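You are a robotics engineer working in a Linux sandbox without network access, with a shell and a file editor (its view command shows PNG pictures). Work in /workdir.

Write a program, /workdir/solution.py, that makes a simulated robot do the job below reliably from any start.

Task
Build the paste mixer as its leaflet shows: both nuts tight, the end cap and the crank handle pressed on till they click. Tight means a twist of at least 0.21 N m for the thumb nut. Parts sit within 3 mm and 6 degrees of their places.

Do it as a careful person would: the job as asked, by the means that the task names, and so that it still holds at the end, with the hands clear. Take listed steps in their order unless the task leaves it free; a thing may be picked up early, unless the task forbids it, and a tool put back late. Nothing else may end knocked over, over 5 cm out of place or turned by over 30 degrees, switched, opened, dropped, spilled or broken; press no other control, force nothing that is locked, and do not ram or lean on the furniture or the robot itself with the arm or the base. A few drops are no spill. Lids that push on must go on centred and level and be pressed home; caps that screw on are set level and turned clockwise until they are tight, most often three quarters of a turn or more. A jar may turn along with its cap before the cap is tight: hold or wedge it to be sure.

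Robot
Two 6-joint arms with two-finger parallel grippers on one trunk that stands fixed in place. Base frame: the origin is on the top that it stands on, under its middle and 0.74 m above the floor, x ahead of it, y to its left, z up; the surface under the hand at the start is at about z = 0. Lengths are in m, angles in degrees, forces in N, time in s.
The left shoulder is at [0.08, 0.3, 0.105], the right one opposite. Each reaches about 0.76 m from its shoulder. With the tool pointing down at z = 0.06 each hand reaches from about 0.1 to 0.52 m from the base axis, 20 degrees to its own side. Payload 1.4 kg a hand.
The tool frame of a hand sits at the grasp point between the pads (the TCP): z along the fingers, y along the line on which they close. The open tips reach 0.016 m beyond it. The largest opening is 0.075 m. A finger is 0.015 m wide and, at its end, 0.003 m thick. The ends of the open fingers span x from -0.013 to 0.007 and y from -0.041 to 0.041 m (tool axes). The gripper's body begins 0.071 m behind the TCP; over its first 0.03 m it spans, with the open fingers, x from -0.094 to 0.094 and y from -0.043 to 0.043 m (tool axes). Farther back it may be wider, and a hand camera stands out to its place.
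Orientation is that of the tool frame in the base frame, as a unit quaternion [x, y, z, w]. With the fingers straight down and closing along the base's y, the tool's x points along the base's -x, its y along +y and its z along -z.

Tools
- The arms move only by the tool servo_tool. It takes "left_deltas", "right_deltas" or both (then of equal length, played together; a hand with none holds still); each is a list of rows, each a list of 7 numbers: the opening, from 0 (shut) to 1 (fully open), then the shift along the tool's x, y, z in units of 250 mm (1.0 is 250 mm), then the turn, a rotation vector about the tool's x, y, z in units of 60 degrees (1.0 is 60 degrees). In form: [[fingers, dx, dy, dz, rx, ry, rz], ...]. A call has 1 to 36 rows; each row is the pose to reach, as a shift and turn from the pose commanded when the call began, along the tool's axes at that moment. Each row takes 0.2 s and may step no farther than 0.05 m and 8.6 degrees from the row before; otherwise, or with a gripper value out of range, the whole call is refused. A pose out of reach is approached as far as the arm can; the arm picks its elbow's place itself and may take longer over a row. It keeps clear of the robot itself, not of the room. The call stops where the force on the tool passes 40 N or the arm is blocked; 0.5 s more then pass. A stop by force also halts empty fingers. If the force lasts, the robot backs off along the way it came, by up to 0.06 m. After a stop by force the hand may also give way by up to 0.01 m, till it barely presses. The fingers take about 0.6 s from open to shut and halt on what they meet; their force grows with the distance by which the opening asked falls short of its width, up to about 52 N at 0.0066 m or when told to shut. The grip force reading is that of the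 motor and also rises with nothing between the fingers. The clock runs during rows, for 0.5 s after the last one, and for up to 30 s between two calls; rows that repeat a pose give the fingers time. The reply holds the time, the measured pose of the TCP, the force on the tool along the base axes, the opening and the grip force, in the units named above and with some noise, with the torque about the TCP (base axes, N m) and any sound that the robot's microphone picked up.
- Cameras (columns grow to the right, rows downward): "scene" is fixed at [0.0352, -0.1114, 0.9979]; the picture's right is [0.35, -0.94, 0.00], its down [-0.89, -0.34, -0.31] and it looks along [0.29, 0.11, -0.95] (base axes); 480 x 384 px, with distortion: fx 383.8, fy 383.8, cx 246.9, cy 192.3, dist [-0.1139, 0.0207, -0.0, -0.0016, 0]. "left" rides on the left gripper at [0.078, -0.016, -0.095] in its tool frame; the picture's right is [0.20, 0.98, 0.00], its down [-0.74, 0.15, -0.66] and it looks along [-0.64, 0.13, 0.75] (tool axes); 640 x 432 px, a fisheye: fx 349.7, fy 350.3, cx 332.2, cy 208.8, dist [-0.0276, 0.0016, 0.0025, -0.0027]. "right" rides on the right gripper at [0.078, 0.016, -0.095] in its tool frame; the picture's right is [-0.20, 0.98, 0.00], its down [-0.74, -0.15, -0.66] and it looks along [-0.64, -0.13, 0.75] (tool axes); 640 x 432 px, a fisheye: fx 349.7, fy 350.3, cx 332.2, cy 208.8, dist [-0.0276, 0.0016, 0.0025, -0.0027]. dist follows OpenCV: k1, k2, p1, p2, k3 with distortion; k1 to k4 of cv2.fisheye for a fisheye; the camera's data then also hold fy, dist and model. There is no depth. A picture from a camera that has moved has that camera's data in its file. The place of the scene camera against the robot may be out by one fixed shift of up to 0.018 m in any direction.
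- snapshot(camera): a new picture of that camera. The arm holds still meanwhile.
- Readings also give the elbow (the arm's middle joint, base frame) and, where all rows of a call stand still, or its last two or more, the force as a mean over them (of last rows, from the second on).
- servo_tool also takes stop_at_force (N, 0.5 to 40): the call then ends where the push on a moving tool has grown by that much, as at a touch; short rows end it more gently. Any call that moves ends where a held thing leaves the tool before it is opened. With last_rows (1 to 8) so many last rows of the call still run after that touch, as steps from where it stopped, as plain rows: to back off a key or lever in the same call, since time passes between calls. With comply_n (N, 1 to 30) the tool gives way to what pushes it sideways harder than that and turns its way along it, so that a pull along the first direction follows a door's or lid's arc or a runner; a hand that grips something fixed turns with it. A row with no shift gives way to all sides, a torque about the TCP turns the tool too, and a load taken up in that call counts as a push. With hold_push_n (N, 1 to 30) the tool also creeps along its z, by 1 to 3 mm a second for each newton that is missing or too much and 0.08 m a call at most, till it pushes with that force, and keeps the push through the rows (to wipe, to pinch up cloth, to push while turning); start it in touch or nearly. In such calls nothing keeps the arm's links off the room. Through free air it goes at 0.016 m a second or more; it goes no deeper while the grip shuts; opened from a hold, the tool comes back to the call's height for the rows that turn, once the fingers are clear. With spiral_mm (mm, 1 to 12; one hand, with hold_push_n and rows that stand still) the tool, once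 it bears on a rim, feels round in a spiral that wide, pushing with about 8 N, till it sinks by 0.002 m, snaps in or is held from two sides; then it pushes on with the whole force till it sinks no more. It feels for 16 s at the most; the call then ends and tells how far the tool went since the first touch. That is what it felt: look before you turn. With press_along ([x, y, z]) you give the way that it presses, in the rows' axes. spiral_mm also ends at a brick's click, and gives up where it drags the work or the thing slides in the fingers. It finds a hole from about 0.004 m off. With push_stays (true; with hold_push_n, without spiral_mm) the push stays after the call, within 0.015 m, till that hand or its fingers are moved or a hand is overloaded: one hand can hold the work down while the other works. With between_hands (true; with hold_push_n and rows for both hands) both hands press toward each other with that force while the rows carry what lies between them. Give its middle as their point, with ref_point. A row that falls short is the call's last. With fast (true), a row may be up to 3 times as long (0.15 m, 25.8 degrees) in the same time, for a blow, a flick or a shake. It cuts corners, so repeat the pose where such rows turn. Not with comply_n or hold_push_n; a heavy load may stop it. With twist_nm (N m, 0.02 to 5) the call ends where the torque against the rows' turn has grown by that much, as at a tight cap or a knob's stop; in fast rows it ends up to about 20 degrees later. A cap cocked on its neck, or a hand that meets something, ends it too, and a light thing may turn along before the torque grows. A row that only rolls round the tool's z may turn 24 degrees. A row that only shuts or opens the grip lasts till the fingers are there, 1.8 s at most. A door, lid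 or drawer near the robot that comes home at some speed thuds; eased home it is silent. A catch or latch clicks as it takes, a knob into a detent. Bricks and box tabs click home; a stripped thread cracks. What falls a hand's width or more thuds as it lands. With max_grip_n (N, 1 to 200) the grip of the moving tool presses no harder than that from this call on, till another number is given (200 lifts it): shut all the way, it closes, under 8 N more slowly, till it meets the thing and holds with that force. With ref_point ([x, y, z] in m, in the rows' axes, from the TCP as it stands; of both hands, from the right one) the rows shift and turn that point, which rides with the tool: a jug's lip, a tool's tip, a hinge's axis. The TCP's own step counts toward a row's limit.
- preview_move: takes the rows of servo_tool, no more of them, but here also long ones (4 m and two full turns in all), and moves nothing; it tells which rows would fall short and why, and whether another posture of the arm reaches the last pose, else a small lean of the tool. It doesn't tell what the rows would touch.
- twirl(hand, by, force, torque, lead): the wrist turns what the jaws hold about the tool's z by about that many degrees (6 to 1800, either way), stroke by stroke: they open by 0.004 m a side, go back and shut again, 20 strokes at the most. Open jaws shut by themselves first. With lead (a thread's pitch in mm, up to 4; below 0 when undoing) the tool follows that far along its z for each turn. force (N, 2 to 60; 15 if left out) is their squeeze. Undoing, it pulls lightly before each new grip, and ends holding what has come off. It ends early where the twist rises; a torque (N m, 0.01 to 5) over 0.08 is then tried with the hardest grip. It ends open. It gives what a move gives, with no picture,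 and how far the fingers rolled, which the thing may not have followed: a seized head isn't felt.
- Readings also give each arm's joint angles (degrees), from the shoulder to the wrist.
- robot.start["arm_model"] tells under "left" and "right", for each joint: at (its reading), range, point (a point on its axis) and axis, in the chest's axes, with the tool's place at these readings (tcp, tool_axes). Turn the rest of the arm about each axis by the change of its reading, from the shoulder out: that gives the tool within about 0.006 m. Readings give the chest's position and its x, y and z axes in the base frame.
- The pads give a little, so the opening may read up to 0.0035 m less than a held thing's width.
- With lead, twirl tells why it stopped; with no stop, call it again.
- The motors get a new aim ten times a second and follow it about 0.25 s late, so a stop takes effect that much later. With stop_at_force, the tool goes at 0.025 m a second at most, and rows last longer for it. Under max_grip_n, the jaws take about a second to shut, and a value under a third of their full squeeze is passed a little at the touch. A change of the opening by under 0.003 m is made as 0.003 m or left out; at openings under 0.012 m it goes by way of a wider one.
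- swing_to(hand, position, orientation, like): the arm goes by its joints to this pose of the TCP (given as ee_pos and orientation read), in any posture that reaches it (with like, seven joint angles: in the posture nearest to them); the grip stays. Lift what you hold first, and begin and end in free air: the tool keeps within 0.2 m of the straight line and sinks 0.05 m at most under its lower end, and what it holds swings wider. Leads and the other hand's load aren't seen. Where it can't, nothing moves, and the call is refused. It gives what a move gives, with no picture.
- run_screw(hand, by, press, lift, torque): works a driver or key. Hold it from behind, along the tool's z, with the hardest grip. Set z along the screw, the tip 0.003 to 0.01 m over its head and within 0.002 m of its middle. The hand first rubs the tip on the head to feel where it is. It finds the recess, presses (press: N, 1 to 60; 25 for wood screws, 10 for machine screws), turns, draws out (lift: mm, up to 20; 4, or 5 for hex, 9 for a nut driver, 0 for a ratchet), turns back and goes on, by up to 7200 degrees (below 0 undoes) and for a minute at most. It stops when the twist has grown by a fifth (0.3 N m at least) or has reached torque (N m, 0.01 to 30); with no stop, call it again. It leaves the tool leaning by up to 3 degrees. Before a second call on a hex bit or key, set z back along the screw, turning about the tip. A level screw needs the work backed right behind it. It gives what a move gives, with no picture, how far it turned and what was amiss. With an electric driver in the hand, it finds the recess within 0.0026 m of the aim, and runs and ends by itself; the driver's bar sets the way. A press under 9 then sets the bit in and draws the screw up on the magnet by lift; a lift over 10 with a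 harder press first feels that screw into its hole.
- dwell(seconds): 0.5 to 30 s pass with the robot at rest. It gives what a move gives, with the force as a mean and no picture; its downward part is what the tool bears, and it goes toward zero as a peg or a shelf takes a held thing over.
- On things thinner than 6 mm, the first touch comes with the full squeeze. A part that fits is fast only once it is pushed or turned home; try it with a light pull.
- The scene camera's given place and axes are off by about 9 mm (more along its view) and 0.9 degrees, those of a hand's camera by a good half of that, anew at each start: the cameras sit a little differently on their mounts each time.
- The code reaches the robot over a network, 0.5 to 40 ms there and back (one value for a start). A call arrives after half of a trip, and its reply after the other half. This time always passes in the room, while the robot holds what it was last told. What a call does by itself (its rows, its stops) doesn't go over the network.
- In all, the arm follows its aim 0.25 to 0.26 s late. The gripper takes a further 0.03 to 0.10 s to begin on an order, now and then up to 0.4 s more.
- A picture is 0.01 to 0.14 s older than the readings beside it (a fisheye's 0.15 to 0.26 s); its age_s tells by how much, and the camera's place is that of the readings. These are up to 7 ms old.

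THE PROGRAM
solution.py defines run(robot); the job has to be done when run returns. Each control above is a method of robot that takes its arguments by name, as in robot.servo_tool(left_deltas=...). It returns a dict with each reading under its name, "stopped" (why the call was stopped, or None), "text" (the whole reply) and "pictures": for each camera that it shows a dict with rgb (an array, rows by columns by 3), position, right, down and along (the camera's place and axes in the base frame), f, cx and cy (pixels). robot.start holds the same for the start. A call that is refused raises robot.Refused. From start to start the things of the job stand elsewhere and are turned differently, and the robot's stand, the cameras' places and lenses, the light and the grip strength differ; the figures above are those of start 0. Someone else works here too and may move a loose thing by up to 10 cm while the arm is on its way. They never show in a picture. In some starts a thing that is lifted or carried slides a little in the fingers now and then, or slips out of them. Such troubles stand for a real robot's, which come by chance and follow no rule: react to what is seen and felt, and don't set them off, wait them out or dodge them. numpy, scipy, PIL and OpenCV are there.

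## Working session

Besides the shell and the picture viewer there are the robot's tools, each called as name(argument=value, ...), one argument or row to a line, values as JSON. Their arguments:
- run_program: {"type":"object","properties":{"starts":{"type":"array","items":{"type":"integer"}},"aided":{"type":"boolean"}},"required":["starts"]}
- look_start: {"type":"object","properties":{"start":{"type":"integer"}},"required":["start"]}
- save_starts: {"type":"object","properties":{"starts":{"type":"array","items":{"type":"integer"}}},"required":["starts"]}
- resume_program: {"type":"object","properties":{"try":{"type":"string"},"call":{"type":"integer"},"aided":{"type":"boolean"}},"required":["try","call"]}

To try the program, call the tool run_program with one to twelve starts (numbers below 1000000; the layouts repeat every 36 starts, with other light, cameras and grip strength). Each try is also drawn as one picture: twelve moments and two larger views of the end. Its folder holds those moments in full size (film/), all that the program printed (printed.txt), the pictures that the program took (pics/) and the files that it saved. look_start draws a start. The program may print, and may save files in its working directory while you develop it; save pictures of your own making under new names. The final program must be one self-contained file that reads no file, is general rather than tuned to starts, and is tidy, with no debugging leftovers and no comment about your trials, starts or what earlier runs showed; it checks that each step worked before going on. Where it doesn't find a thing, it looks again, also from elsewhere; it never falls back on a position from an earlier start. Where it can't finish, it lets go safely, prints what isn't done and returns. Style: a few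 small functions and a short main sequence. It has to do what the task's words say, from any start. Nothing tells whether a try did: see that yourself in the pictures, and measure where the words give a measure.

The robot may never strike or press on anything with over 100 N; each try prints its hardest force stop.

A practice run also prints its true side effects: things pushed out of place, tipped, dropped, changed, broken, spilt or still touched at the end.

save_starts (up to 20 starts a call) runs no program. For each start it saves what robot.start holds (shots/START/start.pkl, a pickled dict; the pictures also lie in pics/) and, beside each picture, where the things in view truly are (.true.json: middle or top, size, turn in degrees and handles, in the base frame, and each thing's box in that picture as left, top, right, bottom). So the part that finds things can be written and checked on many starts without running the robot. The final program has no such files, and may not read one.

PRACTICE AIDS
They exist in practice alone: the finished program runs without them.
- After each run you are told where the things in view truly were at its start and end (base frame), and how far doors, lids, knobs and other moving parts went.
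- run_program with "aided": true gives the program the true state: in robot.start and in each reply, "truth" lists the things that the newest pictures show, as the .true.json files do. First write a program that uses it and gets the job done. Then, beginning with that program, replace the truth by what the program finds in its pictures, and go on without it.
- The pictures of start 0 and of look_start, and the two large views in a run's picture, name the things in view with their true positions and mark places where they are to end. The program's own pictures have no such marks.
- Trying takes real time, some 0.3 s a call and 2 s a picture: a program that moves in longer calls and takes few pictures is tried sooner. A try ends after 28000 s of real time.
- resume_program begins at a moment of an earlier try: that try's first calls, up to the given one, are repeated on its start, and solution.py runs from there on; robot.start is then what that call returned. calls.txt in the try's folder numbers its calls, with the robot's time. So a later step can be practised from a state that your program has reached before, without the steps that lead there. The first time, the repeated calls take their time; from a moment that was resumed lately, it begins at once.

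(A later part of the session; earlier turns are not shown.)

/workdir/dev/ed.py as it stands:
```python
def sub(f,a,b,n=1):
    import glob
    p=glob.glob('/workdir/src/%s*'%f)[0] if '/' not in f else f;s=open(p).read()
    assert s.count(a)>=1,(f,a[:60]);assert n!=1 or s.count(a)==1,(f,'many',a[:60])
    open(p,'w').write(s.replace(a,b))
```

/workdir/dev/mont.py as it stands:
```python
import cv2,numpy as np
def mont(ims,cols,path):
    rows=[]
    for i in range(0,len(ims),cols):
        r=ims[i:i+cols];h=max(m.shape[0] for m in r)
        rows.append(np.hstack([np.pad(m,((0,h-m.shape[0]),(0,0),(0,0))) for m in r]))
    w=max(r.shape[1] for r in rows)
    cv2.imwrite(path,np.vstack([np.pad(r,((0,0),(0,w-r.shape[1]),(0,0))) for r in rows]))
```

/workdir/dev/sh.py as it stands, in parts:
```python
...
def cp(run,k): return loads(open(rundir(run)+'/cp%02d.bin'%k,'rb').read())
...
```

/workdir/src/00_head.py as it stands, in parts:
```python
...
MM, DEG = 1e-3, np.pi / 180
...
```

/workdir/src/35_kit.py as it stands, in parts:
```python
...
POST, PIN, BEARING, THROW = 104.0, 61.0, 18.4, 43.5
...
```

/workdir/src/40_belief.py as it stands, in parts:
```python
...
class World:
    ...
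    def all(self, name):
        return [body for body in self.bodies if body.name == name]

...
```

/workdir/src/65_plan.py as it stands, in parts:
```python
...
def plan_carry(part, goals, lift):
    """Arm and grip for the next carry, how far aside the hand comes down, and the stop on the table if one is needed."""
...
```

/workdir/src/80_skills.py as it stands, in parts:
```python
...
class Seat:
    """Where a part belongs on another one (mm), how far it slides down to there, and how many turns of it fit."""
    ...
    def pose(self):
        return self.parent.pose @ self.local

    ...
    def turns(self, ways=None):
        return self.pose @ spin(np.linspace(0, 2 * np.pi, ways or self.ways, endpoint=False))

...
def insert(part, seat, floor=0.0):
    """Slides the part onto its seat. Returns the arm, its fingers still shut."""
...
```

```bash
cd /workdir && cat src/40_belief.py src/60_motion.py; cat dev/hs.py; python3 dev/hs.py '0[45][0-9]'
```

```text
# ---------------------------------------------------------------- what is believed about the scene

class Frame:
    """A pose on a parent frame, whose error is a part of the filter's state."""

    def __init__(self, parent, local, sigma):
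        self.world, self.parent, self.local = parent.world, parent, local
        self.index = self.world.enrol(self, sigma)

    @property
    def pose(self):
        return self.parent.pose @ self.local

    def motion(self):
        """How the filter's state moves this frame, as a twist in the base frame."""
        J = self.parent.motion()
        J[:, self.index] += adjoint(self.pose)
        return J

    def correct(self, error):
        self.local = self.local @ from_twist(error)

    def against(self, other):
        """How the filter's state moves this frame against another, in its own axes."""
        return adjoint(inv(self.pose)) @ (self.motion() - other.motion())

    def doubt(self, other):
        H = self.against(other)
        return H @ self.world.P @ H.T

    def attach(self, parent):
        H, P = self.against(parent), self.world.P
        self.parent, self.local = parent, inv(parent.pose) @ self.pose
        P[self.index] = H @ P
        P[:, self.index] = P @ H.T

    def recast(self, T):
        """Names another pose of the same rigid thing as the frame."""
        A, P = adjoint(inv(T) @ self.pose), self.world.P
        self.local = inv(self.parent.pose) @ T
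        P[self.index] = A @ P[self.index]
        P[:, self.index] = P[:, self.index] @ A.T

    def loosen(self, sigma, axes=None, keep=1.0):
        """Adds doubt, given along and about the axes of a pose (its own by default)."""
        P, A = self.world.P, np.eye(6) if axes is None else adjoint(inv(self.pose) @ axes)
        P[self.index] *= keep
        P[:, self.index] *= keep
        P[self.index, self.index] += A * sigma**2 @ A.T

    def put(self, parent, T, sigma, axes=None):
        self.parent, self.local = parent, inv(parent.pose) @ T
        self.loosen(sigma, axes, keep=0.0)

    def tie(self, other, T, sigma, axes=None):
        """Takes in that this frame is at the pose T, which moves with the other frame."""
        axes = self.pose if axes is None else axes
        error = to_twist(inv(axes) @ T @ inv(self.pose) @ axes)
        self.world.update(adjoint(inv(axes) @ self.pose) @ self.against(other), np.diag(sigma**-2), error / sigma**2)


class Joints(Frame):
    """The arm's chain: each joint has an unknown offset and sags by an unknown amount."""

    def __init__(self, parent):
        super().__init__(parent, np.eye(4), np.r_[np.radians([0.6, 0.7, 0.9, 2, 2, 2.5]), 0, 0.04, 0.05, 0.15, 0.2, 0])
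        self.errors, self.reading = np.zeros((2, 6)), np.zeros(6)

    def bend(self, q):
        return self.errors[0] + self.errors[1] * levers(q)

    def correct(self, error):
        self.errors = self.errors + error.reshape(2, 6)
        points, axes, self.local = chain(self.reading + self.bend(self.reading))
        twists = np.c_[np.cross(points, axes), axes].T
        self.twists = np.c_[twists, twists * levers(self.reading)]

    def motion(self):
        J = self.parent.motion()
        J[:, self.index] += adjoint(self.parent.pose) @ self.twists
        return J


class Body(Frame):
    """A frame with a shape. The ends of a long one sway when it is carried."""

    def __init__(self, parent, name, solids, known=False):
        super().__init__(parent, np.eye(4), np.zeros(6))
        self.name, self.solids, self.known = name, solids, known
        self.fitted = self.trusted = self.handled = False
        low, high = np.min([s.low for s in solids], 0), np.max([s.high for s in solids], 0)
        self.middle, self.size = (low + high) / 2, high - low
        self.sway = 0.06 * max(self.size[0] - 0.1, 0)
        self.world.bodies.append(self)

    @property
    def centre(self):
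        return moved(self.pose, self.middle)[0]

    @property
    def points(self):
        points = np.vstack([solid.points for solid in self.solids])
        return points[::len(points) // 150 + 1]

    @property
    def rests(self):
        return RESTS[self.name] + FALLS.get(self.name, []) * self.handled


class World:
    """The base frame, and the Kalman filter over the errors of all frames in it."""

    pose, clicks, area, bare, wall = np.eye(4), 0, True, True, None

    def __init__(self):
        self.world, self.P, self.frames, self.bodies, self.arms = self, np.zeros((0, 0)), [], [], []

    def enrol(self, frame, sigma):
        index = slice(len(self.P), len(self.P) + len(sigma))
        self.P = np.pad(self.P, (0, len(sigma)))
        self.P[index, index] = np.diag(sigma**2)
        self.frames.append(frame)
        return index

    def motion(self):
        return np.zeros((6, len(self.P)))

    def update(self, H, information, pull):
        PH = self.P @ H.T
        gain = PH @ inv(np.eye(len(H)) + information @ H @ PH)
        self.P -= gain @ information @ PH.T
        self.P = (self.P + self.P.T) / 2
        for frame in self.frames:
            frame.correct(gain[frame.index] @ pull)

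    def all(self, name):
        return [body for body in self.bodies if body.name == name]

    def nearest_arm(self, place):
        return self.arms[int(place[1] < 0)]

    @property
    def framework(self):
        return [body for body in self.bodies if body.name in FRAMEWORK and body.fitted]

    def now(self):
        """Returns to the arms' present readings after older pictures have been gone through."""
        for arm in self.arms:
            arm.assume(arm.reading, arm.width)

    def saved(self):
        return self.P.copy(), [dict(vars(frame)) for frame in self.frames]

    def restore(self, saved):
        self.P = saved[0].copy()
        for frame, state in zip(self.frames, saved[1]):
            vars(frame).update(state)


class Rig:
    """Where an arm's hand, fingers and camera truly are, given its readings."""

    WANDER = spread(0.5, 0.18)

    def __init__(self, world, side):
        self.world, self.side, self.sign = world, side, 1 if side == "left" else -1
        self.root = pose([0.06, 0.3 * self.sign, 0.105])
        self.foot = Frame(world, self.root, spread([8, 3, 2.5], [0.25, 0.9, 0.1]))
        self.joints = Joints(self.foot)
        self.hand = Body(self.joints, "hand", PALM, known=True)
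        self.hand.loosen(self.WANDER)
        self.camera = Frame(self.hand, MOUNT[side], spread([3, 3.5, 5], 0.4))
        self.fingers = [Body(self.hand, "finger", finger(side), known=True) for side in (1, -1)]
        world.arms.append(self)

    def assume(self, reading, width):
        keep = np.exp(-norm(reading - self.joints.reading) / (60 * DEG))
        self.joints.reading = reading
        self.joints.correct(np.zeros(12))
        self.hand.local = from_twist(keep * to_twist(self.hand.local))
        self.hand.loosen(self.WANDER * np.sqrt(1 - keep**2), keep=keep)
        for body, side in zip(self.fingers, (1, -1)):
            body.local = pose([0, side * width / 2, 0])

    def pose_at(self, q):
        return self.foot.pose @ forward(q + self.joints.bend(q)) @ self.hand.local

    def reading_for(self, T):
        q = inverse(inv(self.foot.pose) @ T @ inv(self.hand.local))
        return q - self.joints.bend(q - self.joints.errors[0])
# ---------------------------------------------------------------- moving

WIDEST = 75 * MM
ROW_UNITS, ROW_LIMITS = spread(250, 60), np.array([45 * MM, 8.2 * DEG])


def hand_balls(width):
    """Balls (x, y, z, radius) that cover the hand with its camera, in the tool frame."""
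    balls = [[x, y, -84 - x / 14, 24 - x / 42] for x in (-6, -32, -58, -84) for y in (-33, 0, 33)]
    balls += [[-44, 0, -125, 44], [86, 12, -105, 23], [86, -12, -105, 23]]
    balls += [[x, 0, -115, 18] for x in (10, 35, 60)]
    for z in (14.5, 10, 5, -1, -8, -16, -25, -35, -46, -58):
        back, front, face, thick = (np.interp(z, FINGER[:, 0], column) for column in FINGER.T[1:])
        across = np.linspace(back + thick / 2, front - thick / 2, int((front - back) / max(5, 0.9 * thick)) + 1)
        balls += [[x, side * (width / MM / 2 + face + thick / 2), z, thick * 0.55] for x in across for side in (1, -1)]
    return np.array(balls) * MM


def arm_balls(q):
    """Centres of balls that cover the elbow, the wrist and the motor that stands out from it."""
    points, axes, _ = chain(q)
    return np.concatenate([points[..., 2:5, :], points[..., 4:, :] - [[0.04], [0.07]] * axes[..., 4:5, :]], -2)


def room(world, points, radii, ignore=()):
    """The least gap between each set of balls and the table or any body."""
    gaps = points[..., 2].copy()
    for body in world.bodies:
        if body.known and body not in ignore:
            local = moved(inv(body.pose), points)
            near = (np.abs(local - body.middle) - body.size / 2).max(-1) < radii + 20 * MM
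            for solid in body.solids if near.any() else []:
                gaps[near] = np.minimum(gaps[near], solid.gap(local[near]))
    return np.minimum((gaps - radii).min(-1), 20 * MM)


def aloofness(points):
    """How far points are from the zones round its trunk and its arms' feet that the robot keeps its hands out of."""
    beyond = lambda points, corner: norm(np.maximum(np.abs(points) - np.array(corner) * MM, 0), axis=-1)
    foot = np.abs(points) - [0.06, 0.3, 0]
    return np.min([beyond(points, [30, 30, 30]), beyond(foot, [25, 99, 42]), beyond(foot, [0, 0, 117]) - 39 * MM], 0) - 21 * MM


def through(points):
    """Closely spaced joint angles along straight legs."""
    legs = [np.linspace(a, b, int(norm((b - a) * [3, 3, 3, 2, 2, 1]) / (5 * DEG)) + 2)[1:] for a, b in zip(points, points[1:])]
    return np.vstack([points[0], *legs])


def thinned(path):
    """As few of the poses as the limits for one row allow."""
    kept = [path[0]]
    for here, beyond in zip(path[1:], path[2:]):
        if (norm(to_twist(inv(kept[-1]) @ beyond).reshape(2, 3), axis=1) > ROW_LIMITS).any():
            kept.append(here)
    return np.array(kept[1:] + [path[-1]])


class Arm(Rig):
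    """Moves one arm. Poses are true ones, in the base frame; aim is the pose last commanded, as the motors read."""

    def __init__(self, world, robot, side):
        super().__init__(world, side)
        self.robot, self.opening, self.load, self.blocked = robot, WIDEST, None, []
        self.mirror = np.array([self.sign, 1, 1, 1, self.sign, self.sign])
        self.read(robot.start)
        self.aim, self.lead, self.adrift = forward(self.reading), np.zeros(6), False

    def read(self, reply):
        tool = pose(reply[self.side + "_ee_pos"], Rotation.from_quat(reply[self.side + "_orientation"]).as_matrix())
        self.reply, self.reading, self.width = reply, inverse(inv(self.root) @ tool), reply[self.side + "_grip_width"]
        self.assume(self.reading, self.width)

    def ask(self, control, **arguments):
        try:
            reply = control(**arguments)
        except self.robot.Refused as refusal:
            raise Setback(str(refusal))
        self.world.clicks += any(sound in str(reply.get("heard")) for sound in ("snap", "click"))
        return reply

    def snap(self):
        """Pictures are a little older than the readings, so the arm comes to rest first."""
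        self.read(self.ask(self.robot.dwell, seconds=0.5))
        self.view = View(self, self.ask(self.robot.snapshot, camera=self.side)["pictures"][self.side])
        return self.view

    def play(self, path, **options):
        """Sends poses as rows. Returns why the arm stopped early, if it did."""
        for poses in np.array_split(path, -(-len(path) // 36)):
            rows = np.c_[np.full(len(poses), self.opening / WIDEST), to_twist(inv(self.aim) @ poses) / ROW_UNITS]
            self.read(self.ask(self.robot.servo_tool, **{self.side + "_deltas": rows.tolist()}, **options))
            if self.reply["stopped"] or "out of reach" in self.reply["text"]:
                self.aim, self.adrift = forward(self.reading), True
                return self.reply["stopped"] or "out of reach"
            self.aim = poses[-1]
        return None

    def follow(self, points, **options):
        return self.play(thinned(forward(through([inverse(self.aim), *points]))), **options)

    def room(self, T, width=None, ignore=(), laden=True):
        balls = hand_balls(max(self.width, self.opening) if width is None else width)
        own = (aloofness(moved(self.root @ forward(self.reading_for(T)), balls[:, :3])) - balls[:, 3]).min(-1)
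        if self.load and laden:
            balls = np.vstack([balls, np.insert(moved(self.load.local, self.load.points), 3, self.load.sway, 1)])
        joints = moved(self.foot.pose, arm_balls(inverse(inv(self.foot.pose) @ T)))
        points, radii = np.concatenate([moved(T, balls[:, :3]), joints], -2), np.r_[balls[:, 3], 60 * MM, [42 * MM] * 4]
        return np.minimum(own, room(self.world, points, radii, (self.hand, *self.fingers, self.load, *ignore)))

    def route(self, goal):
        """Joint angles to pass on a free way to the goal; the detour grows until there is one."""
        start = inverse(self.aim)
        gaps = lambda q: np.minimum(self.room(self.pose_at(q)), 12 * MM + 0.2 * fold(q))
        ends = gaps(np.array([start, goal]))
        for k, detour in enumerate(np.linspace(0, 1, 330) ** 0.7):
            shares = np.array([[RANDOM.uniform(0, 0.4)], [RANDOM.uniform(0.6, 1)]])
            sideways = RANDOM.normal([0, -40, -10, 0, 0, 0] if k % 4 else 0, [15, 20, 25, 20, 15, 15], (2, 6)) * DEG
            points = [start, *np.clip(start + shares * (goal - start) + detour * sideways, LOW + DEG, HIGH - DEG), goal]
            path = through(points)
            places = forward(path)[:, :3, 3]
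            away = norm(places[:, None] - places[[0, -1]], axis=2)
            if (gaps(path) > np.minimum((ends - MM + 0.15 * away).min(1), 12 * MM)).all():
                return points[1:]
        return None

    def travel(self, goal):
        self.lead = np.zeros(6)
        self.get_clear()
        way = self.route(goal)
        stopped = self.follow(way) if way else "no free way for the arm"
        if stopped:
            if not self.load:
                self.blocked.append(self.pose_at(goal))
            raise Setback(stopped)
        if self.adrift:
            T = self.root @ self.aim
            note("drift", show(inv(self.aim) @ forward(self.reading)))  #DEV
            self.read(self.ask(self.robot.swing_to, hand=self.side, like=self.reply[self.side + "_joint angles"],
                               position=T[:3, 3].tolist(), orientation=Rotation.from_matrix(T[:3, :3]).as_quat().tolist()))
            note("after", show(inv(self.aim) @ forward(self.reading)))  #DEV
            self.adrift = False
        self.expect_at(self.pose_at(goal))

    def expect_at(self, T):
        """Backs off if the hand is farther from the pose than friction and its load account for."""
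        allowed = 6 * MM + (1.8 if self.load else 0.6) * DEG * norm((T - self.root)[:3, 3])
        if self.adrift or norm((self.hand.pose - T)[:3, 3]) > allowed:
            self.lead = np.zeros(6)
            self.blocked.append(T)
            self.lift(5 * MM)
            raise Setback("something is in the arm's way")

    def glide(self, *poses, opening=None, pace=10 * MM, **options):
        """Sets the fingers, then moves the hand along straight lines through the poses, by so much a row at most."""
        path = [self.aim]
        if opening is not None:
            path, self.opening = 2 * path, min(opening, WIDEST)
        for T in poses:
            q = self.reading_for(T) + self.lead
            start, goal = path[-1], forward(np.clip(q, LOW, HIGH))
            if norm((goal - forward(q))[:3, 3]) > 6 * MM:
                raise Setback("the arm does not reach so far")
            twist = to_twist(inv(start) @ goal)
            count = int(max(norm(twist[:3]) / pace, norm(twist[3:]) / ROW_LIMITS[1] / (3 if options.get("fast") else 1))) + 1
            path += list(start @ from_twist(np.outer(np.arange(1, count + 1) / count, twist)))
        return self.play(np.array(path[1:]), **options)

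    def leaning(self, T, force):
        """The pose to make for, so that the hand exerts a force while something holds it at T."""
        q = self.reading_for(T)
        return self.pose_at(q + lead_for(q, force))

    def lift(self, height, **options):
        """Raises the hand by so much, or as far as the arm reaches."""
        poses = rise(np.linspace(0, height, 9)) @ self.hand.pose
        reached = np.cumprod(slack(self.reading_for(poses[1:])) > 0)
        self.glide(poses[reached.sum()], pace=15 * MM, **options)

    def get_clear(self):
        """Raises the hand, and what it holds, off the posts and out from between things."""
        heights = np.arange(0, 131, 10) * MM
        gaps = np.minimum(self.room(rise(heights) @ self.hand.pose), 12 * MM)
        passable = np.cumprod(gaps > min(gaps[0], 3 * MM) - 3 * MM)
        height = heights[np.where(passable, gaps - 0.01 * heights, -np.inf).argmax()]
        if height:
            self.lift(height)

    def settle(self, T, within):
        """Goes to the pose and leads the command until friction leaves the hand's load close enough, seen from above."""
        load = self.load.local if self.load else np.eye(4)
        for _ in range(7):
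            held_back = self.glide(T) or norm((self.aim - forward(self.reading))[:3, 3]) > 6.5 * MM
            if held_back or norm(((self.hand.pose - T) @ load)[:3, 3] * [1, 1, 0.4]) < within:
                break
            self.lead = np.clip(self.lead + 0.5 * (self.reading_for(T) - self.reading), -1.5 * DEG, 1.5 * DEG)

    def park(self):
        """Draws the arm back, and outward as far as the wall allows."""
        goals = np.radians([[yaw, -40, 112, 84, 0, 0] for yaw in (25, 10)]) * self.mirror
        goal = goals[self.room(self.pose_at(goals), WIDEST).argmax()]
        if norm(goal - self.reading) > 5 * DEG:
            self.travel(goal)

    @property
    def empty(self):
        return self.width < 1.8 * MM

    @property
    def pads(self):
        return self.hand.pose @ pose(PAD)

    @property
    def other(self):
        return next(arm for arm in self.world.arms if arm is not self)
import sys; sys.path.insert(0,'/workdir/dev')
import sh
from sh import *
import re
name=sys.argv[2] if len(sys.argv)>2 else 'handle'; step={'handle':17,'cap':16}[name]
rows=[]
for d in sorted(glob.glob('/workdir/runs/%s_*'%sys.argv[1])):
    try: txt=open(d+'/out.txt').read()
    except: continue
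    if '=== STEP %d'%step not in txt: continue
    txt=txt[txt.index('=== STEP %d'%step):].split('=== STEP %d'%(step+1))[0]
    for blk in txt.split('plan '+name)[1:]:
        m=re.findall(r'\[(\d+)\] parent',blk.split('lined up')[0])
        if 'lined up' not in blk or not m: continue
        try: w,v=state(d,int(m[-1]))
        except Exception as e: continue
        h=w.all(name)[0]
        eye=(inv(h.pose)@v.arm.camera.pose)[:3,3]-[0,0,.02]; ang=np.arccos(unit(eye)[2])/DEG
        az=heading((inv(w.all('crank')[0].pose)@v.arm.hand.pose)[:3,2])/DEG
        s=re.findall(r'sunk \[(.*?)\]',blk)
        rows.append((ang,'%s view %3.0f tilt %s az %4.0f rubs %2d'%(d[-12:],ang,re.search(r'tilt (\d+)',blk)[1],az,blk.count(' rub ')),'first',s[0] if s else '','| last',s[-1] if s else ''))
    sh._S.clear()
for r in sorted(rows): print(*r[1:])
052_start401 view   6 tilt 43 az  164 rubs  0 first  2.8 -2.3 1.6 | last  2.8 -2.3 1.6
050_start356 view   6 tilt 42 az -179 rubs  0 first  1. -0.4 2.3 | last  1. -0.4 2.3
052_start403 view   7 tilt 44 az -167 rubs  0 first  1.9 -1.2 1.1 | last  1.9 -1.2 1.1
045_start180 view   7 tilt 44 az  107 rubs 30 first  2.1 -2.8 19.9 | last  3.5 -0.6 1.9
052_start406 view   7 tilt 45 az  148 rubs 10 first  1.4 -3.6 20.1 | last 1.5 1. 2.4
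052_start408 view   7 tilt 46 az  106 rubs 10 first  2.6 -2.9 19.1 | last  1.7 -1.3 1.7
051_start380 view   8 tilt 45 az   90 rubs  7 first  2.6 -2.8 19.9 | last 2.8 0.3 2.2
043_start128 view   8 tilt 43 az   91 rubs  0 first  2.3 -1.1 0.9 | last  2.3 -1.1 0.9
/048_start96 view   9 tilt 44 az  165 rubs  4 first  2.4 -0.9 17.6 | last  2. -1.2 -0.2
052_start410 view   9 tilt 43 az   75 rubs  0 first 2.2 1.3 2.  | last 2.2 1.3 2. 
050_start348 view   9 tilt 46 az  150 rubs 30 first  2.2 -2.8 19.9 | last  1.6 -0.9 2.4
/048_start65 view   9 tilt 43 az -165 rubs  0 first  0.8 -0.9 1.9 | last  0.8 -0.9 1.9
052_start398 view   9 tilt 43 az   75 rubs 39 first  5.2 -1. 20.6 | last 3. 0.4 2.9
043_start234 view   9 tilt 44 az  135 rubs  4 first  1.5 -2.1 20.6 | last 0.3 1.3 2.5
051_start364 view   9 tilt 45 az  165 rubs 40 first  0.7 -2.8 19.8 | last 4. 1.1 4.2
050_start336 view   9 tilt 46 az  105 rubs 20 first  1.8 -2.9 19.7 | last  2.3 -1. 2. 
043_start198 view  10 tilt 44 az  135 rubs 40 first  2. -3.2 20.  | last  1.9 -2.6 20.1
/048_start27 view  10 tilt 45 az   69 rubs  0 first 1.5 0.8 2.6 | last 1.5 0.8 2.6
051_start373 view  10 tilt 46 az   -0 rubs  0 first 0.8 0. 1.7 | last 0.8 0. 1.7
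045_start129 view  11 tilt 46 az   75 rubs  0 first 1.8 1.1 1.7 | last 1.8 1.1 1.7
050_start350 view  11 tilt 45 az   -0 rubs 21 first  1.9 0.5 22.  | last 0.2 1. 3.9
043_start199 view  11 tilt 46 az -180 rubs 10 first  0.4 -2.6 19.  | last  1.9 -0.8 1.5
/048_start28 view  11 tilt 48 az  105 rubs  0 first  1.1 -1.4 0.9 | last  1.1 -1.4 0.9
043_start198 view  12 tilt 46 az   -0 rubs  0 first 1.6 0.2 1.5 | last 1.6 0.2 1.5
050_start354 view  12 tilt 43 az   76 rubs  0 first 1.9 0.4 3.  | last 1.9 0.4 3. 
045_start131 view  12 tilt 43 az   75 rubs  0 first 2. 1.5 1.1 | last 2. 1.5 1.1
043_start226 view  12 tilt 46 az  150 rubs  4 first  0.7 -2.9 20.2 | last  2.3 -1. 2. 
045_start158 view  12 tilt 44 az   76 rubs  9 first  1.6 -0.6 21.2 | last 1.5 1.4 3.1
045_start237 view  12 tilt 47 az   76 rubs  0 first 1.3 1.1 2.2 | last 1.3 1.1 2.2
043_start193 view  12 tilt 46 az    0 rubs  0 first  1.1 -0. 2.3 | last  1.1 -0. 2.3
054_start420 view  13 tilt 46 az  150 rubs 20 first  1.6 -3. 20.9 | last  2.8 -1.4 3.4
050_start324 view  13 tilt 47 az  105 rubs  2 first  1.3 -1.3 20.6 | last  2.1 -0.4 2.1
050_start331 view  13 tilt 45 az -165 rubs  0 first  2.2 -0.7 2.6 | last  2.2 -0.7 2.6
045_start222 view  13 tilt 45 az   75 rubs 10 first  2.9 0.4 20.8 | last 1.4 0.7 3.1
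054_start423 view  13 tilt 45 az   71 rubs  0 first  1.9 -0. 2.3 | last  1.9 -0. 2.3
043_start221 view  13 tilt 46 az  165 rubs 10 first  0.6 -2.7 20.2 | last  1.1 -1.1 2.2
043_start227 view  14 tilt 47 az   75 rubs  0 first 2.1 0.6 2.9 | last 2.1 0.6 2.9
050_start352 view  14 tilt 47 az -165 rubs  0 first  0.9 -0.5 1.8 | last  0.9 -0.5 1.8
045_start144 view  14 tilt 46 az  104 rubs  6 first  2.5 -3.3 20.  | last  2. -0.9 2.1
051_start377 view  15 tilt 49 az   75 rubs  0 first 1.1 0.8 2.6 | last 1.1 0.8 2.6
051_start366 view  15 tilt 45 az   75 rubs  0 first 1.4 0.8 2.1 | last 1.4 0.8 2.1
043_start254 view  16 tilt 47 az   75 rubs  0 first 0.5 0.5 0.5 | last 0.5 0.5 0.5
054_start415 view  17 tilt 51 az  180 rubs  0 first  0.2 -0.8 -0.  | last  0.2 -0.8 -0. 
051_start369 view  17 tilt 53 az   76 rubs  0 first  1.5 -0. 0.5 | last  1.5 -0. 0.5
051_start357 view  18 tilt 50 az   76 rubs  6 first  2.3 -0.1 20.7 | last 1.2 1.2 2.7
052_start407 view  18 tilt 50 az   75 rubs 60 first  1.6 0.5 20.5 | last -1.3 -1.2 20.9
/048_start70 view  19 tilt 52 az -180 rubs  0 first  0.2 -1.5 2.4 | last  0.2 -1.5 2.4
045_start153 view  21 tilt 56 az   75 rubs  0 first 1.4 0.3 2.1 | last 1.4 0.3 2.1
/048_start69 view  23 tilt 53 az   75 rubs  8 first  2.5 -0.6 19.8 | last 2.2 0. 1.9
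051_start394 view  24 tilt 60 az  180 rubs  0 first  2. -1. 1.6 | last  2. -1. 1.6
051_start382 view  28 tilt 62 az  151 rubs  0 first  1.2 -1.6 0.7 | last  1.2 -1.6 0.7
045_start130 view  29 tilt 63 az  150 rubs  0 first  0.9 -2. 1.2 | last  0.9 -2. 1.2
045_start160 view  32 tilt 65 az  105 rubs  0 first  0.1 -0.2 2.1 | last  0.1 -0.2 2.1
052_start412 view  32 tilt 68 az  105 rubs  0 first  0.1 -1.3 0.8 | last  0.1 -1.3 0.8
052_start411 view  34 tilt 67 az -165 rubs  1 first -0.8 0.3 16.  | last -0.3 0. -0.2
043_start195 view  34 tilt 69 az -165 rubs  2 first  0.3 -0.3 18.2 | last -0.8 -0.3 0.7
050_start339 view  34 tilt 68 az -165 rubs  2 first  1.2 -0.6 16.5 | last  0. 0.4 -0.2
051_start160 view  37 tilt 69 az  105 rubs  0 first  0.5 -0.7 2.4 | last  0.5 -0.7 2.4
/048_start61 view  38 tilt 71 az  180 rubs  1 first  0.3 -1.3 17.3 | last -0.1 -0.8 0.9
043_start184 view  45 tilt 76 az  150 rubs  0 first  0.1 -0.9 0.6 | last  0.1 -0.9 0.6
/048_start71 view  91 tilt 54 az  104 rubs  0 first  2.9 -0.9 0.  | last  2.9 -0.9 0. 
051_start359 view  93 tilt 55 az  105 rubs  0 first  4.3 -1.1 0.2 | last  4.3 -1.1 0.2
050_start355 view  94 tilt 57 az  135 rubs  1 first  3.5 -0.9 16.8 | last  1.4 -0.3 -0. 
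052_start407 view  94 tilt 54 az   31 rubs  0 first 1.8 1.7 1.3 | last 1.8 1.7 1.3
/048_start35 view  97 tilt 55 az   90 rubs  1 first  4. -0. 16.3 | last 2.3 0.2 0.3
045_start145 view  99 tilt 59 az  120 rubs  0 first  3.2 0. -0.  | last  3.2 0. -0. 
052_start361 view  99 tilt 59 az  120 rubs  0 first  2.8 -0.6 0.8 | last  2.8 -0.6 0.8
052_start404 view  99 tilt 62 az  120 rubs  0 first  3.8 -0.5 1.3 | last  3.8 -0.5 1.3
043_start224 view 100 tilt 61 az  120 rubs  0 first  2.3 -0.6 -0.2 | last  2.3 -0.6 -0.2
051_start361 view 101 tilt 63 az  121 rubs  0 first  2. -1.2 -0.2 | last  2. -1.2 -0.2
045_start147 view 102 tilt 65 az  120 rubs  0 first  3.6 -1.3 1.  | last  3.6 -1.3 1. 
052_start399 view 103 tilt 66 az  120 rubs  0 first  2.3 -1.3 0.4 | last  2.3 -1.3 0.4
```

```bash
cd /workdir && cat dev/sh.py dev/ed.py dev/build.py dev/st.sh; ls dev; ls runs | tail -30; df -h /workdir | tail -1
```

```text
"""sh.py RUN cols size  call[:name[:name..]] ...   (name '-' = whole picture; suffix ! = no fit)"""
import sys,pickle,glob,time,os;sys.path.insert(0,'/workdir/dev')
os.environ['OMP_NUM_THREADS']='1'
from mont import mont
for f in sorted(glob.glob('/workdir/src/*.py'))+['/workdir/dev/hooks.py']:exec(compile(open(f).read(),f,'exec'))
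np.set_printoptions(precision=2,suppress=True,linewidth=200,legacy='1.25')
note=print
def rundir(r): return r if r!='.' and os.path.isdir(r) else sorted(glob.glob('/workdir/runs/%s*'%r))[-1] if r!='.' else sorted(glob.glob('/workdir/runs/*'))[-1]
_S={}
def shots(run):
    run=rundir(run)
    if run not in _S:
        s=pickle.load(open(run+'/shots.pkl','rb'))
        fs=sorted((f for f in glob.glob(run+'/pics/*.png') if 'scene' not in f),key=lambda f:int(os.path.basename(f).split('_')[0]))[-len(s):]
        _S[run]={x[0]:(*x,f) for x,f in zip(s,fs)}
    return _S[run]
def state(run,call,world=None):
    c,side,meta,blob,f=shots(run)[call];assert side in f,(side,f)
    w=loads(blob);arm=next(a for a in w.arms if a.side==side)
    if world is not None:
        b=next(a for a in world.arms if a.side==side);b.reading,b.width=arm.reading,arm.width;b.assume(b.reading,b.width);w,arm=world,b
    return w,View(arm,dict(meta,rgb=cv2.imread(f)[:,:,::-1]))
def draw(view,body,size=300,fit=True,extra=None):
    o=Outline(view,body)
    if o.length<25:return np.zeros((size,size,3),np.uint8)
    sh=o.fit((body.doubt(view.arm.camera)+(0 if extra is None else np.diag(extra**2)))*(1 if fit else 1e-6))
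    px,_=o.placed(o.twist);c=(px.min(0)+px.max(0))/2;h=int(np.ptp(px,axis=0).max()*.6)+12;s=size/2/h
    im=cv2.getRectSubPix(np.uint8(255*np.clip(o.view.rgb/200,0,1)**.7),(2*h,2*h),tuple(map(float,c)))[:,:,::-1];im=cv2.resize(im,(size,size),interpolation=cv2.INTER_CUBIC)
    for u,g in zip(px,o.good):cv2.circle(im,tuple((((u-c)*s+size/2-.5)*16).astype(int)),14,(0,255,0) if g else (255,0,255),-1,cv2.LINE_AA,4)
    im=np.ascontiguousarray(im[::-1,::-1]);cv2.putText(im,'%s %.2f'%(body.name,sh),(3,14),0,.5,(0,255,255),1);return im
def nearest(w,v,name):
    return min((b for b in w.bodies if b.name.startswith(name.replace('_',' '))),key=lambda b:norm(b.centre-v.arm.hand.pose[:3,3])+(not b.known))
def whole(v,size):
    im=np.uint8(255*np.clip(v.rgb/200,0,1)**.7)[::-1,::-1,::-1];return np.ascontiguousarray(cv2.resize(im,(size*640//432,size),interpolation=cv2.INTER_AREA if size<432 else cv2.INTER_CUBIC))
def cp(run,k): return loads(open(rundir(run)+'/cp%02d.bin'%k,'rb').read())
def survey_views(run,w):
    import re
    end=int(re.search(r'\[(\d+)\] === STEP 0',open(rundir(run)+'/out.txt').read())[1])
    return [state(run,c,w)[1] for c in list(shots(run))[6:] if c<=end]
def plan_image(views,h=0):
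    p=top_view(views,h);rgb=np.exp((p+tone(GREY))@inv(OPPONENT).T)-12
    return np.ascontiguousarray(np.uint8(255*np.clip(rgb/200,0,1)**.7)[:,:,::-1])
def topx(p): return np.int32((np.atleast_2d(p)[:,1::-1]-[MAP_Y[0],MAP_X[0]])/CELL)
if __name__=='__main__':
    ims=[];size=int(sys.argv[3])
    for a in sys.argv[4:]:
        c,*names=a.split(':');w,v=state(sys.argv[1],int(c))
        for n in names or ['-']:
            im=whole(v,size) if n=='-' else draw(v,nearest(w,v,n.strip('!')),size,n[-1]!='!')
            cv2.putText(im,c,(3,size-6),0,.5,(0,255,255),1);ims.append(im)
    mont(ims,int(sys.argv[2]),'/workdir/view/m.png')
def overlay(w,v,names=None):
    im=whole(v,432)
    for b in w.bodies:
        if b.known and (b.fitted or b is v.arm.load if names is None else b.name in names):
            o=Outline(v,b)
            if o.length:
                for u in o.placed(np.zeros(6))[0]:cv2.circle(im,(int(639.5-u[0]),int(431.5-u[1])),0 if b.name!='base' else 1,(0,255,0),-1)
    return im
def sub(f,a,b,n=1):
    import glob
    p=glob.glob('/workdir/src/%s*'%f)[0] if '/' not in f else f;s=open(p).read()
    assert s.count(a)>=1,(f,a[:60]);assert n!=1 or s.count(a)==1,(f,'many',a[:60])
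    open(p,'w').write(s.replace(a,b))
"""build.py [stop=N] [from=runs/X:step] [extra=file]"""
import sys,glob,base64,re
o=dict(a.split('=') for a in sys.argv[1:])
s='\n\n'.join(open(f).read() for f in sorted(glob.glob('/workdir/src/*.py')))
if 'extra' in o:s+='\n'+open(o['extra']).read()
res=None
if o.get('from','').endswith(':20'):
    import pickle
    call,_,_,blob=pickle.load(open(o['from'][:-3]+'/shots.pkl','rb'))[-1];res=(20,base64.b64encode(blob).decode(),call);print('call',call)
elif 'from' in o:
    run,k=o['from'].split(':');call=int(re.search(r'\[(\d+)\] === STEP %s '%k,open(run+'/out.txt').read())[1])
    res=(int(k),base64.b64encode(open(run+'/cp%02d.bin'%int(k),'rb').read()).decode(),call);print('resume',run,'call',call)
open('/workdir/solution.py','w').write(s+open('/workdir/dev/hooks.py').read()+'STOP=%s\nLIMIT=%s\nRESUME=%r\n'%(o.get('stop',99),o.get('limit',2700),res))
#!/bin/bash
# st.sh RUN START STEP
awk "/=== STEP $3 /{f=1} /=== STEP $(($3+1)) /{f=0} f" /workdir/runs/$1_start$2/out.txt | sed -E 's/servo_tool //; s/; the commanded pose is now the measured one//; s/\[ /[/g'
a1.py
a2.py
a3.py
an.py
b68.py
balls.py
base0.py
basetrack.py
batch.py
build.py
bw.py
cal1.py
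cal2.py
cal3.py
capx.py
collect.py
crop.py
crop2.py
deckg.py
dims.py
dk.py
e1.py
e10.py
e11.py
e2.py
e3.py
e4.py
e5.py
e6.py
e7.py
e8.py
e9.py
ed.py
fake.py
ff.py
final.py
fing.py
fing2.py
fitdims.py
fitdims2.py
g82.py
g82b.py
hole.py
hooks.py
hs.py
inv.py
jolts.py
kin.py
label.py
lagdeck.py
lagy.py
le.py
le2.py
leaf2.py
light.py
lk.py
mont.py
mv.py
near.py
nf.py
off.py
pl.py
pp.py
pq.py
pt.py
seen.py
sh.py
sh18.py
sq0.py
sq1.py
st.sh
stat.py
strokes.py
sum.py
sun.py
sv.py
svall.sh
t1.py
t2.py
t3.py
t4.py
t5.py
t6.py
t7.py
t8.py
t9.py
vis.py
why.py
051_start382
051_start394
052_start361
052_start398
052_start399
052_start401
052_start403
052_start404
052_start406
052_start407
052_start408
052_start410
052_start411
052_start412
053_start413
053_start414
053_start415
053_start416
053_start417
053_start418
053_start419
053_start420
053_start421
053_start422
053_start423
053_start424
054_start415
054_start420
054_start423
054_start424
/dev/vda        252G   21G   61G  25% /
```

```bash
cd /workdir && cat > dev/hp.py <<'E'
import sys; sys.path.insert(0,'/workdir/dev')
import sh
from sh import *
seen={}
for d in sorted(glob.glob('/workdir/runs/0[45]*/cp17.bin'),reverse=True):
    d=os.path.dirname(d); L=int(d.split('start')[1])%36
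    if L in seen: continue
    try: w=cp(d,17)
    except Exception as e: continue
    seen[L]=1
    h=w.all('handle')[0]; seat=Seat(w.all('crank')[0],THROW,10,20)
    print(L,d[-12:],(h.pose[:3,3]/MM).round(),end=' ')
    t=time.time()
    try: plan_carry(h,seat.turns(),seat.depth)
    except Exception as e: print('X',e)
E
python3 - <<'E'
import sys; sys.path.insert(0,'/workdir/dev')
from ed import sub
sub('65','''        cost += (place[:, 0] / (14 * MM)) ** 2
''','''        cost += (place[:, 0] / (14 * MM)) ** 2
    if part.name == "handle":
        cost += 60 * np.maximum(-sight - 0.88, 0)
''')
E
python3 dev/hp.py; python3 dev/hs.py '05*' cap
```

```text
27 054_start423 [604. -99.  11.] plan handle right cost 9.3  17 tilt 70 aside 0
24 054_start420 [446.  90.  11.] plan handle left cost 5.0  2 tilt 70 aside 0
19 054_start415 [162. -80.  11.] plan handle right cost 4.9  2 tilt 69 aside 0
16 052_start412 [ 170. -102.   11.] plan handle left cost 5.2  4 tilt 71 aside 0
15 052_start411 [ 432. -221.   11.] plan handle right cost 5.8  6 tilt 70 aside 0
14 052_start410 [447.  63.  11.] plan handle right cost 5.0  2 tilt 70 aside 0
12 052_start408 [258. -49.  11.] plan handle right cost 5.1  3 tilt 56 aside 0
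11 052_start407 [ 276. -161.   11.] plan handle right cost 4.8  2 tilt 68 aside 0
10 052_start406 [ 449. -511.   11.] plan handle right cost 4.8  2 tilt 70 aside 0
8 052_start404 [ 228. -284.   11.] plan handle right cost 5.8  5 tilt 61 aside 0
7 052_start403 [ 273. -313.   11.] plan handle right cost 9.6 stop 21 tilt 107 aside -0
5 052_start401 [509. -74.  11.] plan handle right cost 9.7 stop 25 tilt 96 aside 0
3 052_start399 [ 246. -358.   11.] plan handle right cost 6.6  8 tilt 67 aside 0
2 052_start398 [325. -20.  11.] plan handle right cost 11.5 stop 32 tilt 58 aside -0
1 052_start361 [ 122. -196.   11.] plan handle right cost 6.3  9 tilt 58 aside 0
34 051_start394 [ 464. -170.   11.] plan handle right cost 8.9 stop 15 tilt 83 aside 0
22 051_start382 [ 461. -179.   11.] plan handle right cost 5.0  2 tilt 69 aside 0
20 051_start380 [162. -13.  11.] plan handle left cost 5.0  2 tilt 70 aside 0
17 051_start377 [496. 178.  11.] plan handle left cost 6.0  8 tilt 70 aside 0
13 051_start373 [155. 184.  11.] plan handle left cost 6.7  13 tilt 75 aside 0
9 051_start369 [ 564. -136.   11.] plan handle right cost 5.0  2 tilt 70 aside 0
6 051_start366 [167. 187.  11.] plan handle right cost 9.1  27 tilt 68 aside 0
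4 051_start364 [515. -56.  11.] plan handle right cost 8.5 stop 19 tilt 77 aside -0
35 051_start359 [ 185. -370.   11.] plan handle right cost 4.9  2 tilt 56 aside 0
33 051_start357 [ 161. -123.   11.] plan handle right cost 5.4  5 tilt 67 aside 0
32 050_start356 [344.  73.  11.] plan handle right cost 9.1 stop 27 tilt 88 aside 0
31 050_start355 [ 234. -260.   11.] plan handle right cost 5.3  3 tilt 59 aside 0
30 050_start354 [272.  -7.  11.] plan handle right cost 5.1  3 tilt 54 aside 0
28 050_start352 [506.  53.  11.] plan handle left cost 12.3 stop 19 tilt 109 aside -0
26 050_start350 [ 433. -259.   11.] plan handle right cost 8.7 stop 15 tilt 84 aside -0
0 050_start324 [ 232. -223.   11.] plan handle left cost 4.8  2 tilt 67 aside 0
29 /048_start65 [ 197. -330.   11.] plan handle right cost 13.4 stop 38 tilt 128 aside 0
25 /048_start61 [483. -89.  11.] plan handle right cost 5.4  3 tilt 72 aside 0
21 045_start237 [ 399. -322.   11.] X operands could not be broadcast together with shapes (304,664) (304,760) 
23 045_start131 [ 298. -149.   11.] X operands could not be broadcast together with shapes (304,664) (304,760) 
18 043_start234 [224. 169.  11.] X operands could not be broadcast together with shapes (304,664) (304,760) 
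051_start380 view  12 tilt 28 az   62 rubs  0 first -1.2 -1.5 2.3 | last -1.2 -1.5 2.3
050_start324 view  18 tilt 21 az   -6 rubs  2 first 0.7 0.2 7.6 | last 0.9 0.2 2. 
054_start420 view  31 tilt 8 az -176 rubs  5 first -0.8 2.1 10.4 | last -1.1 2.9 2.8
052_start398 view  50 tilt 11 az   57 rubs  0 first -0.4 0.8 1.8 | last -0.4 0.8 1.8
051_start394 view  54 tilt 13 az   91 rubs  0 first -0.2 -1.5 2.2 | last -0.2 -1.5 2.2
050_start331 view  55 tilt 17 az  145 rubs  0 first  1.5 -0.6 2.  | last  1.5 -0.6 2. 
051_start364 view  55 tilt 14 az   87 rubs  0 first  1.1 -0.4 2.  | last  1.1 -0.4 2. 
050_start356 view  56 tilt 16 az  140 rubs  0 first 1.8 0.1 2.3 | last 1.8 0.1 2.3
051_start160 view  56 tilt 16 az  128 rubs  0 first  2.4 -0.4 1.8 | last  2.4 -0.4 1.8
052_start406 view  57 tilt 13 az   85 rubs  0 first -0.7 -1.3 2.3 | last -0.7 -1.3 2.3
052_start410 view  57 tilt 16 az  156 rubs  0 first 2.2 0.6 1.8 | last 2.2 0.6 1.8
052_start361 view  57 tilt 16 az  107 rubs  0 first  0.4 -0.2 2.7 | last  0.4 -0.2 2.7
051_start357 view  58 tilt 19 az   67 rubs  0 first  0.5 -0.7 2.3 | last  0.5 -0.7 2.3
051_start373 view  58 tilt 17 az   62 rubs  0 first -0.3 -0.4 2.1 | last -0.3 -0.4 2.1
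052_start403 view  59 tilt 17 az  139 rubs  0 first 2.4 0.4 1.9 | last 2.4 0.4 1.9
050_start348 view  59 tilt 16 az   80 rubs  3 first  2. 0.5 10.  | last 0.2 0.6 2.1
050_start354 view  59 tilt 19 az   57 rubs  0 first  0.1 -0.3 2.2 | last  0.1 -0.3 2.2
051_start382 view  61 tilt 20 az   85 rubs  0 first 1.7 1.6 2.  | last 1.7 1.6 2. 
051_start359 view  61 tilt 22 az   95 rubs  0 first 1.3 0.4 1.7 | last 1.3 0.4 1.7
052_start407 view  61 tilt 19 az   26 rubs  0 first -0.9 0.4 1.8 | last -0.9 0.4 1.8
052_start412 view  61 tilt 21 az  142 rubs  0 first  2. -1.1 2.1 | last  2. -1.1 2.1
051_start361 view  62 tilt 20 az  132 rubs  0 first  2.6 -0.6 2.1 | last  2.6 -0.6 2.1
050_start355 view  62 tilt 24 az  140 rubs  0 first 1.7 2. 2.  | last 1.7 2. 2. 
054_start423 view  62 tilt 23 az  146 rubs  0 first 1.1 0.2 1.3 | last 1.1 0.2 1.3
052_start399 view  62 tilt 23 az  121 rubs  0 first 1.9 0.6 2.3 | last 1.9 0.6 2.3
051_start377 view  65 tilt 24 az   56 rubs  0 first  1.1 -0.9 2.6 | last  1.1 -0.9 2.6
052_start408 view  65 tilt 24 az  146 rubs  0 first 2.6 0. 1.7 | last 2.6 0. 1.7
050_start336 view  67 tilt 26 az  140 rubs  0 first 2.6 0.3 2.  | last 2.6 0.3 2. 
052_start411 view  68 tilt 25 az   73 rubs  0 first 1. 0.3 1.7 | last 1. 0.3 1.7
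050_start339 view  68 tilt 27 az  140 rubs  0 first  2. -2. 1.8 | last  2. -2. 1.8
050_start350 view  68 tilt 26 az  154 rubs  0 first 0.9 2. 2.4 | last 0.9 2. 2.4
052_start401 view  70 tilt 31 az   96 rubs  0 first 1. 2. 2.7 | last 1. 2. 2.7
050_start352 view  71 tilt 32 az  156 rubs  0 first 2.9 0.8 1.8 | last 2.9 0.8 1.8
051_start369 view  71 tilt 30 az  147 rubs  0 first 3. 0.9 1.3 | last 3. 0.9 1.3
054_start415 view  71 tilt 31 az   33 rubs  0 first 0.4 0.7 2.2 | last 0.4 0.7 2.2
051_start366 view  74 tilt 35 az   34 rubs  0 first  1.3 -1.2 1.9 | last  1.3 -1.2 1.9
052_start404 view  78 tilt 37 az  134 rubs  0 first 2.3 2.8 2.2 | last 2.3 2.8 2.2
```

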